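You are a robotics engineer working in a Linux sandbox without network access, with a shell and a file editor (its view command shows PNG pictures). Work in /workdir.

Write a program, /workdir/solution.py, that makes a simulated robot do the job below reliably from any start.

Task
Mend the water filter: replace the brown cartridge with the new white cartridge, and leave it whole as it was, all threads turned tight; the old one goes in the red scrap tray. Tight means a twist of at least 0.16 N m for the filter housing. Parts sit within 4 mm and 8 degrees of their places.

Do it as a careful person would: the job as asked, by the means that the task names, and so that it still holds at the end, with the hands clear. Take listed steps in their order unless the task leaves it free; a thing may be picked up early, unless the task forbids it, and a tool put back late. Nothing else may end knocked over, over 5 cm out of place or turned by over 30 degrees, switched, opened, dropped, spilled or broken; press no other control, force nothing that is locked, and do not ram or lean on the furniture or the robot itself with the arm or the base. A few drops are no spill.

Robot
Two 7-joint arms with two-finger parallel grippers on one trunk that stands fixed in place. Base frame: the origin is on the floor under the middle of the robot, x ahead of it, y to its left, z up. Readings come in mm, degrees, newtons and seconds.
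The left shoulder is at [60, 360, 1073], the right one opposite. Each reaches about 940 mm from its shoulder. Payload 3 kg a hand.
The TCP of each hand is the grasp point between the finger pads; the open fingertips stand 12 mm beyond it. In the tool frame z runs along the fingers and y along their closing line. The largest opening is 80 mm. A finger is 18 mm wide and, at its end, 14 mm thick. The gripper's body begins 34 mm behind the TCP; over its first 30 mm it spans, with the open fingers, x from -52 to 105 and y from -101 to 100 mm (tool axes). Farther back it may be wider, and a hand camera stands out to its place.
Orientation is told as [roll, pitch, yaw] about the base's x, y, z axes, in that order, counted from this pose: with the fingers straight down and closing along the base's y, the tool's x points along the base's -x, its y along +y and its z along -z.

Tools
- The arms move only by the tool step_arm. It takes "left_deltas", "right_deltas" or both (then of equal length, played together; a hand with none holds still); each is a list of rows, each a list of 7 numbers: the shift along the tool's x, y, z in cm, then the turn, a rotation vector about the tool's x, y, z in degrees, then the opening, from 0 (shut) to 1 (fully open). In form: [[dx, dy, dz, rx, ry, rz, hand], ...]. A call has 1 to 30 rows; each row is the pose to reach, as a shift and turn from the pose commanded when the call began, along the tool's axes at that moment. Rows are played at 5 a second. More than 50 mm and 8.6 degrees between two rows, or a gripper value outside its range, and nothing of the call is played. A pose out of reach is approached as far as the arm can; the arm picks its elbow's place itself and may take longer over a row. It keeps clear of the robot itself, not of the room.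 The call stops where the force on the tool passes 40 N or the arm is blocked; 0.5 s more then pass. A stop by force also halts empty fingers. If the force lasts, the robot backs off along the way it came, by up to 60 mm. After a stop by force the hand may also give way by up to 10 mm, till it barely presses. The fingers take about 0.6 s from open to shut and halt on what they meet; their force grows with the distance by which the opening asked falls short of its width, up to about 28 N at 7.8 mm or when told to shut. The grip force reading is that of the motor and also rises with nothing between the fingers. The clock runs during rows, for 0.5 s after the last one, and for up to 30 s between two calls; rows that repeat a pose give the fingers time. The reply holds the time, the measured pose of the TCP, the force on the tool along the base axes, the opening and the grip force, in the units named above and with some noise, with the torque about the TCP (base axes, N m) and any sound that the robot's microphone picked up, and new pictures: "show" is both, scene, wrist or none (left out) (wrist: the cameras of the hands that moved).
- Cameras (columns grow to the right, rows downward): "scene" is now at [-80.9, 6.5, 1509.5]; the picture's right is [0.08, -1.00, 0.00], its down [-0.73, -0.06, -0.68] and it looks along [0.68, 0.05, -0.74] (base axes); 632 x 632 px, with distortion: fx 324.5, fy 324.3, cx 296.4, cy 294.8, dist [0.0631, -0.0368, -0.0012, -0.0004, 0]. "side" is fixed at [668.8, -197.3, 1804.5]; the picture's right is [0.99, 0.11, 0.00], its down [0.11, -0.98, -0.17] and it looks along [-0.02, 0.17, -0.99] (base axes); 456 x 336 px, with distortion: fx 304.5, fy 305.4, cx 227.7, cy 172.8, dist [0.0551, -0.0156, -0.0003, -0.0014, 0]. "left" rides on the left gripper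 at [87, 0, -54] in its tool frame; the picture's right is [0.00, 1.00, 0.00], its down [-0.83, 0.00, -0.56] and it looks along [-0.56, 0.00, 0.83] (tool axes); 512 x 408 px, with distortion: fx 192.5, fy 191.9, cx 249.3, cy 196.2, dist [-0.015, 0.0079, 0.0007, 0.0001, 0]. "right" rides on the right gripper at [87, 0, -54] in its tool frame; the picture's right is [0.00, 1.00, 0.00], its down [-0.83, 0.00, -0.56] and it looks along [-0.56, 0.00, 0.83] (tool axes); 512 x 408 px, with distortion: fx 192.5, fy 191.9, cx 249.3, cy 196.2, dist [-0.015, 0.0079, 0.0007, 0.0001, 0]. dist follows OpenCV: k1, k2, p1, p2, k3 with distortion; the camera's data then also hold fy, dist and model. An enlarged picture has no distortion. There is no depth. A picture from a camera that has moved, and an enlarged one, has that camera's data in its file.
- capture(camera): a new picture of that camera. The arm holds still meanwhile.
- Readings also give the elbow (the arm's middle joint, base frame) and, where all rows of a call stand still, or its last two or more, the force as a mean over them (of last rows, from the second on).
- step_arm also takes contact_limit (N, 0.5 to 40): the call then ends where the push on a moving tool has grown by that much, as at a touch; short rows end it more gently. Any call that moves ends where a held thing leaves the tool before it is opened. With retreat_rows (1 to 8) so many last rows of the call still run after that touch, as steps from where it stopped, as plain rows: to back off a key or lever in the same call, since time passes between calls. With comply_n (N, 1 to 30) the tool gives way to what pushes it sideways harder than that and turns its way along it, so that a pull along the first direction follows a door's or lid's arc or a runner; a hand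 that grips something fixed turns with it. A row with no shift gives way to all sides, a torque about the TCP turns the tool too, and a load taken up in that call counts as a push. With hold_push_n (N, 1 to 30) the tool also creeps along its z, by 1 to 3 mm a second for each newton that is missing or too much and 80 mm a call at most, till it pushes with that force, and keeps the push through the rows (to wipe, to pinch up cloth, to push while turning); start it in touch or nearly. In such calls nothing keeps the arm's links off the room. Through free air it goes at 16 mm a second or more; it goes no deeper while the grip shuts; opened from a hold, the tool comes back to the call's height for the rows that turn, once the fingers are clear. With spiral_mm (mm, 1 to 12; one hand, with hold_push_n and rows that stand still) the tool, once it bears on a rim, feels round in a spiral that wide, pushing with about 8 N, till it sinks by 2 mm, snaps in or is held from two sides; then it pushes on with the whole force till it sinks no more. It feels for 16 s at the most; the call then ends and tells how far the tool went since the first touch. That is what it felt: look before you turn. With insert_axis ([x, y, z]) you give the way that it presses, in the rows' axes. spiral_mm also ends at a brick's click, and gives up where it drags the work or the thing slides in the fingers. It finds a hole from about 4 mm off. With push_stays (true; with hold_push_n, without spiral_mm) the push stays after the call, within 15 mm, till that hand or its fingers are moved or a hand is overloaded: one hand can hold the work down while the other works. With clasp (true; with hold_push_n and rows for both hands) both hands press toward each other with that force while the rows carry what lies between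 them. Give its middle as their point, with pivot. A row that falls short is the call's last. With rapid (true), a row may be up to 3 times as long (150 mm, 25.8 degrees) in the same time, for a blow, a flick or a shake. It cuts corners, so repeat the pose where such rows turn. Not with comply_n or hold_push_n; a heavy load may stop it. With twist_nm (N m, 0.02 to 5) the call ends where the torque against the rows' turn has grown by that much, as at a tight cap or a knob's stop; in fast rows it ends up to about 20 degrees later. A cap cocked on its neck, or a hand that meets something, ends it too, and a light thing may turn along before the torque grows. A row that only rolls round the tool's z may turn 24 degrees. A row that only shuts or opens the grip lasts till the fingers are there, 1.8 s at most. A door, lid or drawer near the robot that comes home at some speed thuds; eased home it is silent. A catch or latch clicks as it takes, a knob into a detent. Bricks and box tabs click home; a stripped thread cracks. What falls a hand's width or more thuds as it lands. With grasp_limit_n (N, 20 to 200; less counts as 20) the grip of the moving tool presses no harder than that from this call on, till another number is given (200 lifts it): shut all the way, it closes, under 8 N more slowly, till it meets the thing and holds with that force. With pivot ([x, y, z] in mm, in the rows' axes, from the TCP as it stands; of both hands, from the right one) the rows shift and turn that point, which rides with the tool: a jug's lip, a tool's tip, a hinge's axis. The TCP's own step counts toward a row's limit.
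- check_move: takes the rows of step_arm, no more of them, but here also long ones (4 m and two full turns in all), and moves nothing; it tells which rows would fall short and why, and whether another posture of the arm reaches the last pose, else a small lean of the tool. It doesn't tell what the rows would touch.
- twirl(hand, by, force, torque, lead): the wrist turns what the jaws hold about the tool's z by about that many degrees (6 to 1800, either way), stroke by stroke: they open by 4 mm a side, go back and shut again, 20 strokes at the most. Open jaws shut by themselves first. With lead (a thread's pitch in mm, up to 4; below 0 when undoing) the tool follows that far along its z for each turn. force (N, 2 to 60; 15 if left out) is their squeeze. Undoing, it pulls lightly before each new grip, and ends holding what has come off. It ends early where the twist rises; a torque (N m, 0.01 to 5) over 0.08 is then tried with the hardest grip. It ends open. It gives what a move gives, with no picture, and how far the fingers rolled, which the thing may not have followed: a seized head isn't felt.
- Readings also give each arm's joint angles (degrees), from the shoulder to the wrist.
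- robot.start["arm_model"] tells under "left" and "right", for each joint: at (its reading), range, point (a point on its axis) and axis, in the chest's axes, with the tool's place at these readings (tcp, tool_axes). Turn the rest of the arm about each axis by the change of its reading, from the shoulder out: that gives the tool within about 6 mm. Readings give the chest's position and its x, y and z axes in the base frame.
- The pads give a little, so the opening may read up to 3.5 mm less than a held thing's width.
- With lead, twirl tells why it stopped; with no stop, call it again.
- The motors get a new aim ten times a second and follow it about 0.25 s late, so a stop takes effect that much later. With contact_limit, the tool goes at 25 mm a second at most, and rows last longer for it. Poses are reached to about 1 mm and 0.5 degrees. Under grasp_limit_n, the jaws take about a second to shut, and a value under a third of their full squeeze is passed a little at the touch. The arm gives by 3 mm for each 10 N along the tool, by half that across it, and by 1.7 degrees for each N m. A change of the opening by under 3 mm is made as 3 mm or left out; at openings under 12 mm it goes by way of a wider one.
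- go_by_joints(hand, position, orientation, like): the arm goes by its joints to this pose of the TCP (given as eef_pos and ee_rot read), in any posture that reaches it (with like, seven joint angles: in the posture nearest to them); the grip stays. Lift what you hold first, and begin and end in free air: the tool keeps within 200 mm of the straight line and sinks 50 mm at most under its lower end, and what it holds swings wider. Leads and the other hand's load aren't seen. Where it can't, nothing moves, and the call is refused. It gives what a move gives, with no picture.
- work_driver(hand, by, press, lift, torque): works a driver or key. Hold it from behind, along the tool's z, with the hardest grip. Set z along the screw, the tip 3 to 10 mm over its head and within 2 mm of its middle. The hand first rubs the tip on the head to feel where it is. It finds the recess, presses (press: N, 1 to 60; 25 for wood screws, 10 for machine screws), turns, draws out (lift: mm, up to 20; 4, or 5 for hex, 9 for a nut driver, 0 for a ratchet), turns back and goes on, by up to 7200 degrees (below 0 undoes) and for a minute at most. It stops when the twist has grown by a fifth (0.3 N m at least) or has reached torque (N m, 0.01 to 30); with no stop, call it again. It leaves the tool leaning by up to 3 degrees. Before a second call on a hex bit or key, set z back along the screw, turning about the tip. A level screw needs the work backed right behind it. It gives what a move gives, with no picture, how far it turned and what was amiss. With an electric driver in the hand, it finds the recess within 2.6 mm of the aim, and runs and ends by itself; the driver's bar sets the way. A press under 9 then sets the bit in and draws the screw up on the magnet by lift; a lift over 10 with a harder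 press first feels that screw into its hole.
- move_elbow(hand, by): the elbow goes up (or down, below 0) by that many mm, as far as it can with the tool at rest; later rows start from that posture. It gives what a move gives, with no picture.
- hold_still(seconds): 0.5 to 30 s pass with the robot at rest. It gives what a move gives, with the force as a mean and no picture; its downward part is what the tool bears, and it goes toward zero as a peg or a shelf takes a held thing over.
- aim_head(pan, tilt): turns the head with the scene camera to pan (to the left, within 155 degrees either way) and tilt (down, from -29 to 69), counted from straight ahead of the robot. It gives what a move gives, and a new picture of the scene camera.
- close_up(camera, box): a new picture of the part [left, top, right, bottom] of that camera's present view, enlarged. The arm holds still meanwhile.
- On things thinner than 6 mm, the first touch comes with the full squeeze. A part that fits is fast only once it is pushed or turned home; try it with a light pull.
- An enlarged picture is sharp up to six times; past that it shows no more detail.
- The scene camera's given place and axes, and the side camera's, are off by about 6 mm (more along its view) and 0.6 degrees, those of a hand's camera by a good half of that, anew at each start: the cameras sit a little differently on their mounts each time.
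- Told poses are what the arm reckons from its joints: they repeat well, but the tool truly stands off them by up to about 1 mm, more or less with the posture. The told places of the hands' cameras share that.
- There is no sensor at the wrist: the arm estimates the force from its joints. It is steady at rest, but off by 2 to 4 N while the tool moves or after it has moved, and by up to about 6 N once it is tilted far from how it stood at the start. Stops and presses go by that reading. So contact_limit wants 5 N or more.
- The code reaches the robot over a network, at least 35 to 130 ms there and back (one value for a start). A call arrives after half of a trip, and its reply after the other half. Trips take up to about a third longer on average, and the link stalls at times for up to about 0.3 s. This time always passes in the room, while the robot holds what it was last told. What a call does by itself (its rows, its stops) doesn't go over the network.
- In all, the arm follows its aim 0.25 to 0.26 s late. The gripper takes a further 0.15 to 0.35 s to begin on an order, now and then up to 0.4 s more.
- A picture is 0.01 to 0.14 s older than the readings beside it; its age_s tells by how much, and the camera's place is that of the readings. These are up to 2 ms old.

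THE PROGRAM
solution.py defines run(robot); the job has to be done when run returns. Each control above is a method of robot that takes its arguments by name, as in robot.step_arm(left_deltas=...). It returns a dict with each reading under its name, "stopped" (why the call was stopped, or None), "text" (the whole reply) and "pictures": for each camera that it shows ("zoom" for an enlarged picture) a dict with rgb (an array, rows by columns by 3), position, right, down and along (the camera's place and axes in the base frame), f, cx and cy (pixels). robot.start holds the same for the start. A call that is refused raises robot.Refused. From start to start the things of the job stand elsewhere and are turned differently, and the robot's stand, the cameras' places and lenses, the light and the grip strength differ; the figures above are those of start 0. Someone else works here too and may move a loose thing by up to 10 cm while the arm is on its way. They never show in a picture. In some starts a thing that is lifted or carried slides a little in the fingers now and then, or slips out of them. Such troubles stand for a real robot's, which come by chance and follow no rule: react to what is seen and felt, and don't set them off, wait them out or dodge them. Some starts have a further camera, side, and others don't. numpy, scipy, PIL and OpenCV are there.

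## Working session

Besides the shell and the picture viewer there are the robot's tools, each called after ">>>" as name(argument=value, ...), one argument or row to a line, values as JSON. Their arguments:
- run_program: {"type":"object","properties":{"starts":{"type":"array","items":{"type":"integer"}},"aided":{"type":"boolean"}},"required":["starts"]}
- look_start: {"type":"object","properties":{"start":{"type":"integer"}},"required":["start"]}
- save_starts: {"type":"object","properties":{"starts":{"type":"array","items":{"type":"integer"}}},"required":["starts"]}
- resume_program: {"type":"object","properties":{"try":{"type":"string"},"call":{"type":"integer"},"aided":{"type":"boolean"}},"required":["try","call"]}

Start 0 reads:
time: 0.0
left_eef_pos: [584.3, 207.6, 1114.3]
left_ee_rot: [0.0, 0.0, 0.0]
left_contact_force: [0.0, 0.0, 0.0]
left_torque: [0.0, 0.0, 0.0]
left_finger_gap: 79.9
left_grip_force: 0.1
left_joint angles: [8.5, -2.0, 7.6, 114.4, 0.3, 67.5, 16.0]
left_elbow: [128.1, 338.9, 1391.9]
right_eef_pos: [475.0, -218.3, 1124.6]
right_ee_rot: [0.1, -0.1, 0.0]
right_contact_force: [0.0, 0.0, 0.0]
right_torque: [0.0, 0.0, 0.0]
right_finger_gap: 79.9
right_grip_force: 0.1
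right_joint angles: [11.7, -21.3, 6.4, 132.9, 2.5, 68.2, 16.8]
right_elbow: [21.1, -359.0, 1396.9]
chest position: [-0.1, 0.1, 1072.9]
chest axes: [[1.0, 0.0, 0.0], [0.0, 1.0, 0.0], [0.0, 0.0, 1.0]]
head pan, tilt: [4.5, 47.3]
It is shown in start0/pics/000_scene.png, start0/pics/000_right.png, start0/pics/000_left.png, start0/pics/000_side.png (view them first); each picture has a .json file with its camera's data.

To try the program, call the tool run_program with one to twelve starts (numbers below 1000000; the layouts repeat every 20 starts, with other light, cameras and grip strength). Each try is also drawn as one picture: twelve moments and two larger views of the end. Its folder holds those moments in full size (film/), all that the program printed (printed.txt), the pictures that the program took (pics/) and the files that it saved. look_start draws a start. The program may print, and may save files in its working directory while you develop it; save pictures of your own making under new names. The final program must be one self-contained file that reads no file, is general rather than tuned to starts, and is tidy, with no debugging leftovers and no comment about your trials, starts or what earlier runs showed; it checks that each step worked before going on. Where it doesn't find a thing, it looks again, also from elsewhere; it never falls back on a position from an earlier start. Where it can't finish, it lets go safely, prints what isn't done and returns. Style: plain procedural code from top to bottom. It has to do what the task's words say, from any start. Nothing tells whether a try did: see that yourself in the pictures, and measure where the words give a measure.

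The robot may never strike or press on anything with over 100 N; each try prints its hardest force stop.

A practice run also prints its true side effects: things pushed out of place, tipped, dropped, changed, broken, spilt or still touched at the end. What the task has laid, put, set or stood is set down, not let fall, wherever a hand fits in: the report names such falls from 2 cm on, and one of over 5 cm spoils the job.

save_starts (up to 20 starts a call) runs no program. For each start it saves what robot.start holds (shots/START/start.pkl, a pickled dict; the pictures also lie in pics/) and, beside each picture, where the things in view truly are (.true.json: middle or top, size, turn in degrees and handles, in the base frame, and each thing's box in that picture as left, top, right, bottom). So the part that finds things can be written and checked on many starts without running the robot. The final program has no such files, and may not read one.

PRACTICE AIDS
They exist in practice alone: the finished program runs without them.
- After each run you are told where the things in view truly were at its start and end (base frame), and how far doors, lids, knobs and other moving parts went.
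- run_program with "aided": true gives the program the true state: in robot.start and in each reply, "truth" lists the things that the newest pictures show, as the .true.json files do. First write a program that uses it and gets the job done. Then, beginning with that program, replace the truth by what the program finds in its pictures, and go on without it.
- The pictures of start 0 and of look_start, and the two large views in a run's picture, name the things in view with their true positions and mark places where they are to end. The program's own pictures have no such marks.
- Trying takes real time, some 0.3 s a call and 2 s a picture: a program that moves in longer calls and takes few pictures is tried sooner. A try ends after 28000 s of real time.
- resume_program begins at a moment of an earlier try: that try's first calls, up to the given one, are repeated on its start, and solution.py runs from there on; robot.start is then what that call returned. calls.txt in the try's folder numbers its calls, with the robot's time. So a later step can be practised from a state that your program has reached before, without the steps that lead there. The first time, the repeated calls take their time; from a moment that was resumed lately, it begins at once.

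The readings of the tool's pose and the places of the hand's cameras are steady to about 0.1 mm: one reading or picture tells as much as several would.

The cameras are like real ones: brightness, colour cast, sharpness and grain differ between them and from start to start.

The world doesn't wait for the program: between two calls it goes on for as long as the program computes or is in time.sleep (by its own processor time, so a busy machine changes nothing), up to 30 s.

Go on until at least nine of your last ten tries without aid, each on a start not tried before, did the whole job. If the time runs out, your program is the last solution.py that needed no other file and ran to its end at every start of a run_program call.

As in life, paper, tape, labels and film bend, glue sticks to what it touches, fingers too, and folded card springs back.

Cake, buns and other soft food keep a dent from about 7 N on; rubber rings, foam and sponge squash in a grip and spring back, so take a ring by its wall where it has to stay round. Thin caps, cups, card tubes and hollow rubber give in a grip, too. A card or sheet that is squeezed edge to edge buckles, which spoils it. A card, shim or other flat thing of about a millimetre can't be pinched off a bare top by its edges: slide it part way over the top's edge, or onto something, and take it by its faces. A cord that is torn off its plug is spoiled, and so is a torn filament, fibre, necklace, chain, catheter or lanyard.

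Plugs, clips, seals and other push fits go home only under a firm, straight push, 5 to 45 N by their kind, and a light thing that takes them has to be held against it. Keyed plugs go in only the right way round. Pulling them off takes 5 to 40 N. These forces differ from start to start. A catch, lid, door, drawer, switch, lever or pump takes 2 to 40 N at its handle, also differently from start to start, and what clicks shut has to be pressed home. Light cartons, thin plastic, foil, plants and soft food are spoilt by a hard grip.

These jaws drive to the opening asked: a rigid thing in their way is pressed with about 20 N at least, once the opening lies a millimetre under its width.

```bash
cd /workdir; ls -laR . | head -50; for f in start0/pics/*.json; do echo $f; cat $f; echo; done; nproc; free -g; python3 -c "import cv2, scipy, numpy; print(cv2.__version__, scipy.__version__, numpy.__version__)"
```

```text
.:
total 16
drwxr-xr-x  4 agent agent 4096 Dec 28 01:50 .
drwxr-xr-x 22 root  root  4096 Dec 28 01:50 ..
drwxr-xr-x  2 agent agent 4096 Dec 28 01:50 pics
drwxr-xr-x  3 agent agent 4096 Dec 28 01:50 start0

./pics:
total 8
drwxr-xr-x 2 agent agent 4096 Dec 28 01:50 .
drwxr-xr-x 4 agent agent 4096 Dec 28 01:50 ..

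./start0:
total 12
drwxr-xr-x 3 agent agent 4096 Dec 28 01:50 .
drwxr-xr-x 4 agent agent 4096 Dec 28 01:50 ..
drwxr-xr-x 2 agent agent 4096 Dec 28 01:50 pics

./start0/pics:
total 1276
drwxr-xr-x 2 agent agent   4096 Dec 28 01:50 .
drwxr-xr-x 3 agent agent   4096 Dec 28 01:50 ..
-rw-r--r-- 1 agent agent    269 Jan  1  1970 000_left.json
-rw-r--r-- 1 agent agent 261154 Jan  1  1970 000_left.png
-rw-r--r-- 1 agent agent    272 Jan  1  1970 000_right.json
-rw-r--r-- 1 agent agent 326579 Jan  1  1970 000_right.png
-rw-r--r-- 1 agent agent    273 Jan  1  1970 000_scene.json
-rw-r--r-- 1 agent agent 485615 Jan  1  1970 000_scene.png
-rw-r--r-- 1 agent agent    276 Jan  1  1970 000_side.json
-rw-r--r-- 1 agent agent 201498 Jan  1  1970 000_side.png
start0/pics/000_left.json
{"position": [497.7, 208.1, 1168.2], "right": [0.001, 1.0, -0.0003], "down": [0.827, -0.0006, 0.5623], "along": [0.5623, -0.0008, -0.827], "f": 192.5, "cx": 249.3, "cy": 196.2, "fy": 191.9, "dist": [-0.015, 0.0079, 0.0007, 0.0001, 0], "model": "radial", "age_s": 0.035}
start0/pics/000_right.json
{"position": [388.9, -218.6, 1178.0], "right": [0.0014, 1.0, 0.0008], "down": [0.8259, -0.0016, 0.5638], "along": [0.5638, -0.0001, -0.8259], "f": 192.5, "cx": 249.3, "cy": 196.2, "fy": 191.9, "dist": [-0.015, 0.0079, 0.0007, 0.0001, 0], "model": "radial", "age_s": 0.029}
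start0/pics/000_scene.json
{"position": [-80.9, 6.5, 1509.5], "right": [0.0778, -0.997, 0.0], "down": [-0.7331, -0.0572, -0.6777], "along": [0.6757, 0.0527, -0.7353], "f": 324.5, "cx": 296.4, "cy": 294.8, "fy": 324.3, "dist": [0.0631, -0.0368, -0.0012, -0.0004, 0], "model": "radial", "age_s": 0.026}
start0/pics/000_side.json
{"position": [668.8, -197.3, 1804.5], "right": [0.9941, 0.1089, 0.0], "down": [0.1073, -0.9793, -0.1718], "along": [-0.0187, 0.1707, -0.9851], "f": 304.5, "cx": 227.7, "cy": 172.8, "fy": 305.4, "dist": [0.0551, -0.0156, -0.0003, -0.0014, 0], "model": "radial", "age_s": 0.096}
2
               total        used        free      shared  buff/cache   available
Mem:               3           0           3           0           0           3
Swap:              0           0           0
4.12.0 1.16.1 2.3.5
```

View /workdir/start0/pics/000_scene.png

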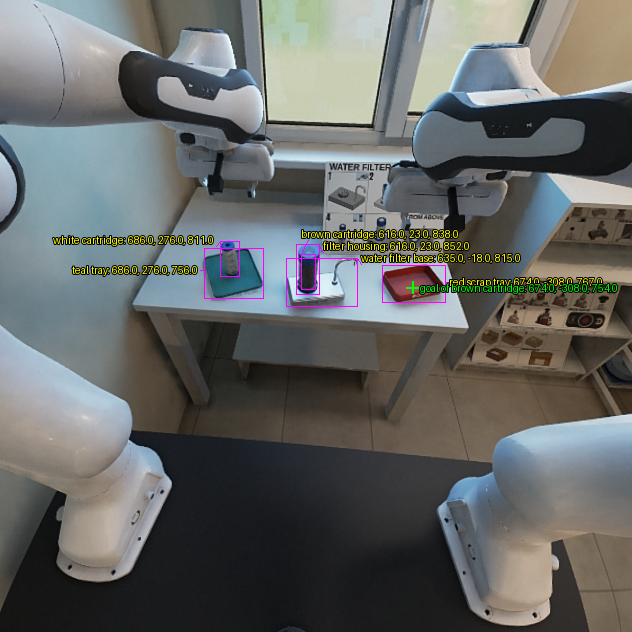

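View /workdir/start0/pics/000_right.png

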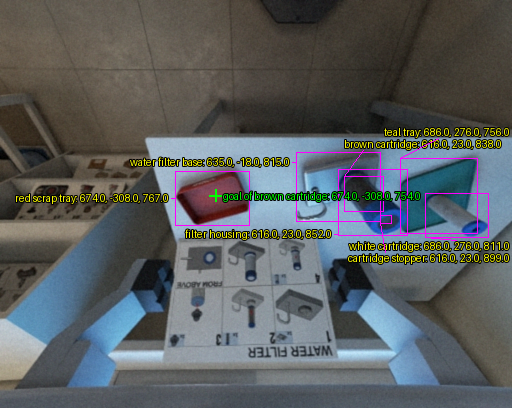

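View /workdir/start0/pics/000_left.png

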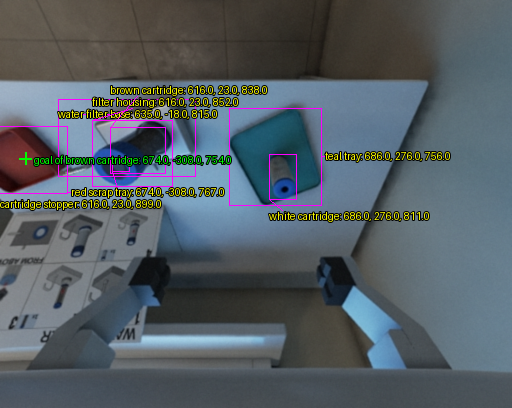

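View /workdir/start0/pics/000_side.png

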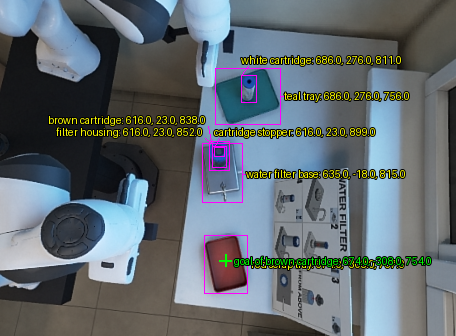

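>>> save_starts(
  starts=[0,1,2,3,4,5,6,7,8,9,10,11,12,13,14,15,16,17,18,19],
)

```text
shots/0: start.pkl, pics/000_scene.true.json, pics/000_right.true.json, pics/000_left.true.json, pics/000_side.true.json
shots/1: start.pkl, pics/000_scene.true.json, pics/000_right.true.json, pics/000_left.true.json, pics/000_side.true.json
shots/2: start.pkl, pics/000_scene.true.json, pics/000_right.true.json, pics/000_left.true.json, pics/000_side.true.json
shots/3: start.pkl, pics/000_scene.true.json, pics/000_right.true.json, pics/000_left.true.json, pics/000_side.true.json
shots/4: start.pkl, pics/000_scene.true.json, pics/000_right.true.json, pics/000_left.true.json, pics/000_side.true.json
shots/5: start.pkl, pics/000_scene.true.json, pics/000_right.true.json, pics/000_left.true.json, pics/000_side.true.json
shots/6: start.pkl, pics/000_scene.true.json, pics/000_right.true.json, pics/000_left.true.json, pics/000_side.true.json
shots/7: start.pkl, pics/000_scene.true.json, pics/000_right.true.json, pics/000_left.true.json, pics/000_side.true.json
shots/8: start.pkl, pics/000_scene.true.json, pics/000_right.true.json, pics/000_left.true.json, pics/000_side.true.json
shots/9: start.pkl, pics/000_scene.true.json, pics/000_right.true.json, pics/000_left.true.json, pics/000_side.true.json
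shots/10: start.pkl, pics/000_scene.true.json, pics/000_right.true.json, pics/000_left.true.json, pics/000_side.true.json
shots/11: start.pkl, pics/000_scene.true.json, pics/000_right.true.json, pics/000_left.true.json, pics/000_side.true.json
shots/12: start.pkl, pics/000_scene.true.json, pics/000_right.true.json, pics/000_left.true.json, pics/000_side.true.json
shots/13: start.pkl, pics/000_scene.true.json, pics/000_right.true.json, pics/000_left.true.json, pics/000_side.true.json
shots/14: start.pkl, pics/000_scene.true.json, pics/000_right.true.json, pics/000_left.true.json, pics/000_side.true.json
shots/15: start.pkl, pics/000_scene.true.json, pics/000_right.true.json, pics/000_left.true.json, pics/000_side.true.json
shots/16: start.pkl, pics/000_scene.true.json, pics/000_right.true.json, pics/000_left.true.json, pics/000_side.true.json
shots/17: start.pkl, pics/000_scene.true.json, pics/000_right.true.json, pics/000_left.true.json, pics/000_side.true.json
shots/18: start.pkl, pics/000_scene.true.json, pics/000_right.true.json, pics/000_left.true.json, pics/000_side.true.json
shots/19: start.pkl, pics/000_scene.true.json, pics/000_right.true.json, pics/000_left.true.json, pics/000_side.true.json
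```

```bash
cd /workdir; cat > solution.py <<'E'
from PIL import Image
def run(robot):
    s=robot.start
    for k,v in s.items():
        if k!='pictures': print(k, v)
    print({k:{a:(b if a!='rgb' else b.shape) for a,b in v.items()} for k,v in s['pictures'].items()})
    r=robot.close_up(camera='scene', box=[270,230,370,330])
    print(r['text'])
    print({k:{a:(b if a!='rgb' else b.shape) for a,b in v.items()} for k,v in r['pictures'].items()})
    r=robot.close_up(camera='scene', box=[185,220,285,320])
    r=robot.close_up(camera='right', box=[160,230,350,370])
    r=robot.close_up(camera='side', box=[255,165,375,315])
    r=robot.close_up(camera='left', box=[80,100,200,200])
    r=robot.close_up(camera='left', box=[220,100,340,210])
E
```

```text
(no output)
```

>>> run_program(
  starts=[0],
  aided=true,
)

```text
start 0: the program ran to its end; ended at 1 s after 6 calls; force stops 0; side effects: none; picture: runs/002_start0/film.png
truly, at the start (base frame, mm): water filter base middle [635.0, -18.0, 815.0], turned -76.0 degrees; white cartridge middle [686.0, 276.0, 811.0], turned -65.0 degrees; cartridge stopper middle [616.0, 23.0, 899.0], turned -76.0 degrees; filter housing middle [616.0, 23.0, 852.0], turned -76.0 degrees; brown cartridge middle [616.0, 23.0, 838.0], turned -76.0 degrees; filter scrap top [674.0, -308.0, 754.0], turned -71.0 degrees; teal tray middle [686.0, 276.0, 756.0], turned -65.0 degrees; red scrap tray middle [674.0, -308.0, 767.0], turned -71.0 degrees
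truly, at the end (base frame, mm): water filter base middle [635.0, -18.0, 815.0], turned -76.0 degrees; white cartridge middle [686.0, 276.0, 811.0], turned -65.0 degrees; cartridge stopper middle [616.0, 23.0, 899.0], turned -76.0 degrees; filter housing middle [616.0, 23.0, 852.0], turned -76.0 degrees; brown cartridge middle [616.0, 23.0, 838.0], turned -76.0 degrees; filter scrap top [674.0, -308.0, 754.0], turned -71.0 degrees; teal tray middle [686.0, 276.0, 756.0], turned -65.0 degrees; red scrap tray middle [674.0, -308.0, 767.0], turned -71.0 degrees
ight': {'at': [11.74, -21.26, 6.36, 132.91, 2.53, 68.16, 16.77], 'range': [[-164.0, 164.0], [-99.0, 99.0], [-164.0, 164.0], [6.0, 174.0], [-164.0, 164.0], [-33.0, 179.0], [-209.0, 119.0]], 'point': [[60.0, -360.0, 0.0], [60.0, -360.0, 0.0], [-52.2, -383.3, 294.5], [20.8, -358.8, 324.2], [390.5, -243.8, 258.5], [390.5, -243.8, 258.5], [474.9, -218.3, 151.6]], 'axis': [[0.0, 0.0, 1.0], [-0.2035, 0.9791, 0.0], [-0.355, -0.0738, 0.9319], [-0.3033, 0.9521, -0.0402], [0.8894, 0.2677, -0.3705], [-0.2879, 0.9577, 0.0008], [0.0013, 0.0012, -1.0]], 'slides': [False, False, False, False, False, False, False], 'tcp': [475.0, -218.2, 51.6], 'tool_axes': [[-1.0, 0.0006, -0.0013], [0.0006, 1.0, 0.0012], [0.0013, 0.0012, -1.0]]}}
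{'scene': {'position': array([ -80.9,    6.5, 1509.5]), 'right': array([ 0.0778, -0.997 ,  0.    ]), 'down': array([-0.7331, -0.0572, -0.6777]), 'along': array([ 0.6757,  0.0527, -0.7353]), 'f': 324.5, 'cx': 296.4, 'cy': 294.8, 'fy': 324.3, 'dist': array([ 0.0631, -0.0368, -0.0012, -0.0004,  0.    ]), 'model': 'radial', 'age_s': 0.026, 'rgb': (632, 632, 3)}, 'right': {'position': array([ 388.9, -218.6, 1178. ]), 'right': array([1.4e-03, 1.0e+00, 8.0e-04]), 'down': array([ 0.8259, -0.0016,  0.5638]), 'along': array([ 5.638e-01, -1.000e-04, -8.259e-01]), 'f': 192.5, 'cx': 249.3, 'cy': 196.2, 'fy': 191.9, 'dist': array([-0.015 ,  0.0079,  0.0007,  0.0001,  0.    ]), 'model': 'radial', 'age_s': 0.029, 'rgb': (408, 512, 3)}, 'left': {'position': array([ 497.7,  208.1, 1168.2]), 'right': array([ 1.e-03,  1.e+00, -3.e-04]), 'down': array([ 8.270e-01, -6.000e-04,  5.623e-01]), 'along': array([ 5.623e-01, -8.000e-04, -8.270e-01]), 'f': 192.5, 'cx': 249.3, 'cy': 196.2, 'fy': 191.9, 'dist': array([-0.015 ,  0.0079,  0.0007,  0.0001,  0.    ]), 'model': 'radial', 'age_s': 0.035, 'rgb': (408, 512, 3)}, 'side': {'position': array([ 668.8, -197.3, 1804.5]), 'right': array([0.9941, 0.1089, 0.    ]), 'down': array([ 0.1073, -0.9793, -0.1718]), 'along': array([-0.0187,  0.1707, -0.9851]), 'f': 304.5, 'cx': 227.7, 'cy': 172.8, 'fy': 305.4, 'dist': array([ 0.0551, -0.0156, -0.0003, -0.0014,  0.    ]), 'model': 'radial', 'age_s': 0.096, 'rgb': (336, 456, 3)}}
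6.34 times; it has an f, cx and cy of its own
{'zoom': {'position': array([ -80.9,    6.5, 1509.5]), 'right': array([ 0.0778, -0.997 ,  0.    ]), 'down': array([-0.7331, -0.0572, -0.6777]), 'along': array([ 0.6757,  0.0527, -0.7353]), 'f': 2056.2, 'cx': 166.8, 'cy': 409.1, 'age_s': 0.046, 'rgb': (632, 632, 3)}}
```

```bash
cd /workdir; ls -R runs | head -60; cat runs/002_start0/printed.txt | cut -c1-3000 | head -40; cat shots/0/pics/000_scene.true.json; ls shots/0/pics
```

```text
runs:
002_start0

runs/002_start0:
calls.txt
film
film.png
pics
printed.txt
solution.py

runs/002_start0/film:
00_0s.png
01_0s.png
02_0s.png
03_0s.png
04_0s.png
05_0s.png
06_1s.png
07_1s.png
08_1s.png
09_1s.png
10_1s.png
11_1s.png

runs/002_start0/pics:
000_left.json
000_left.png
000_right.json
000_right.png
000_scene.json
000_scene.png
000_side.json
000_side.png
001_zoom.json
001_zoom.png
002_zoom.json
002_zoom.png
003_zoom.json
003_zoom.png
004_zoom.json
004_zoom.png
005_zoom.json
005_zoom.png
006_zoom.json
006_zoom.png
stopped None
text time: 0.0
left_eef_pos: [584.3, 207.6, 1114.3]
left_ee_rot: [0.0, 0.0, 0.0]
left_contact_force: [0.0, 0.0, 0.0]
left_torque: [0.0, 0.0, 0.0]
left_finger_gap: 79.9
left_grip_force: 0.1
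left_joint angles: [8.5, -2.0, 7.6, 114.4, 0.3, 67.5, 16.0]
left_elbow: [128.1, 338.9, 1391.9]
right_eef_pos: [475.0, -218.3, 1124.6]
right_ee_rot: [0.1, -0.1, 0.0]
right_contact_force: [0.0, 0.0, 0.0]
right_torque: [0.0, 0.0, 0.0]
right_finger_gap: 79.9
right_grip_force: 0.1
right_joint angles: [11.7, -21.3, 6.4, 132.9, 2.5, 68.2, 16.8]
right_elbow: [21.1, -359.0, 1396.9]
chest position: [-0.1, 0.1, 1072.9]
chest axes: [[1.0, 0.0, 0.0], [0.0, 1.0, 0.0], [0.0, 0.0, 1.0]]
head pan, tilt: [4.5, 47.3]
time 0.0
left_eef_pos [584.3, 207.6, 1114.3]
left_ee_rot [0.0, 0.0, 0.0]
left_contact_force [0.0, 0.0, 0.0]
left_torque [0.0, 0.0, 0.0]
left_finger_gap 79.9
left_grip_force 0.1
left_joint angles [8.5, -2.0, 7.6, 114.4, 0.3, 67.5, 16.0]
left_elbow [128.1, 338.9, 1391.9]
right_eef_pos [475.0, -218.3, 1124.6]
right_ee_rot [0.1, -0.1, 0.0]
right_contact_force [0.0, 0.0, 0.0]
right_torque [0.0, 0.0, 0.0]
right_finger_gap 79.9
right_grip_force 0.1
right_joint angles [11.7, -21.3, 6.4, 132.9, 2.5, 68.2, 16.8]
right_elbow [21.1, -359.0, 1396.9]
chest position [-0.1, 0.1, 1072.9]
chest axes [[1.0, 0.0, 0.0], [0.0, 1.0, 0.0], [0.0, 0.0, 1.0]]
{"time_s": 0.0, "things": [{"name": "water filter base", "centre": [635.0, -18.0, 815.0], "size": [209.0, 127.0, 130.0], "yaw": -76.0, "tilt": 0, "foot_top_z": [750.0, 880.0], "box": [286, 258, 357, 306]}, {"name": "white cartridge", "centre": [686.0, 276.0, 811.0], "size": [41.0, 41.0, 115.0], "yaw": -65.0, "tilt": 0, "foot_top_z": [754.0, 869.0], "box": [220, 241, 239, 276]}, {"name": "cartridge stopper", "centre": [616.0, 23.0, 899.0], "size": [32.0, 32.0, 31.0], "yaw": -76.0, "tilt": 0, "foot_top_z": [884.0, 915.0]}, {"name": "filter housing", "centre": [616.0, 23.0, 852.0], "size": [62.0, 62.0, 141.0], "yaw": -76.0, "tilt": 0, "foot_top_z": [781.0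, 922.0], "box": [296, 244, 319, 294]}, {"name": "brown cartridge", "centre": [616.0, 23.0, 838.0], "size": [41.0, 41.0, 115.0], "yaw": -76.0, "tilt": 0, "foot_top_z": [781.0, 896.0], "box": [301, 254, 315, 289]}, {"name": "filter scrap", "top": [674.0, -308.0, 754.0], "size": [154.0, 104.0], "yaw": -71.0}, {"name": "teal tray", "centre": [686.0, 276.0, 756.0], "size": [160.0, 200.0, 12.0], "yaw": -65.0, "tilt": 0, "foot_top_z": [750.0, 762.0], "box": [204, 248, 263, 298]}, {"name": "red scrap tray", "centre": [674.0, -308.0, 767.0], "size": [160.0, 110.0, 35.0], "yaw": -71.0, "tilt": 0, "foot_top_z": [750.0, 785.0], "box": [382, 265, 445, 302]}]}000_left.json
000_left.png
000_left.true.json
000_right.json
000_right.png
000_right.true.json
000_scene.json
000_scene.png
000_scene.true.json
000_side.json
000_side.png
000_side.true.json
```

View /workdir/runs/002_start0/pics/001_zoom.png

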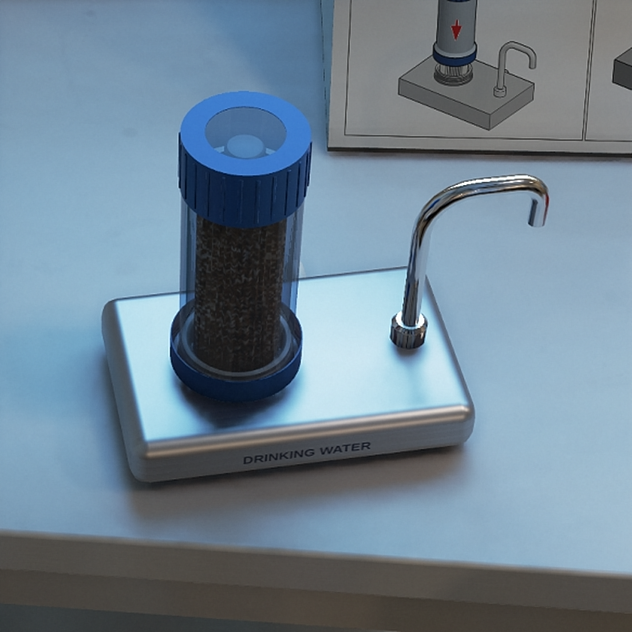

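View /workdir/runs/002_start0/pics/002_zoom.png

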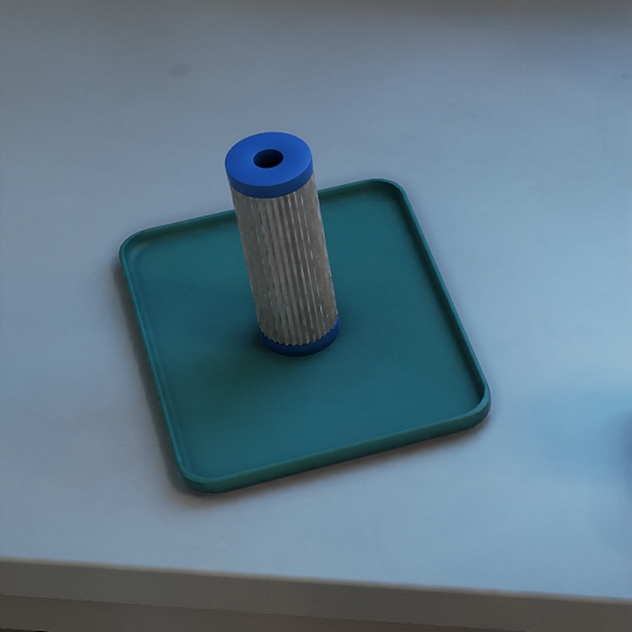

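```bash
cd /workdir; python3 -c "
from PIL import Image
a=Image.open('runs/002_start0/pics/003_zoom.png').rotate(180); print(a.size); a=a.resize((a.width*2,a.height*2),Image.LANCZOS); a.save('/tmp/a.png')
"
```

```text
(512, 410)
```

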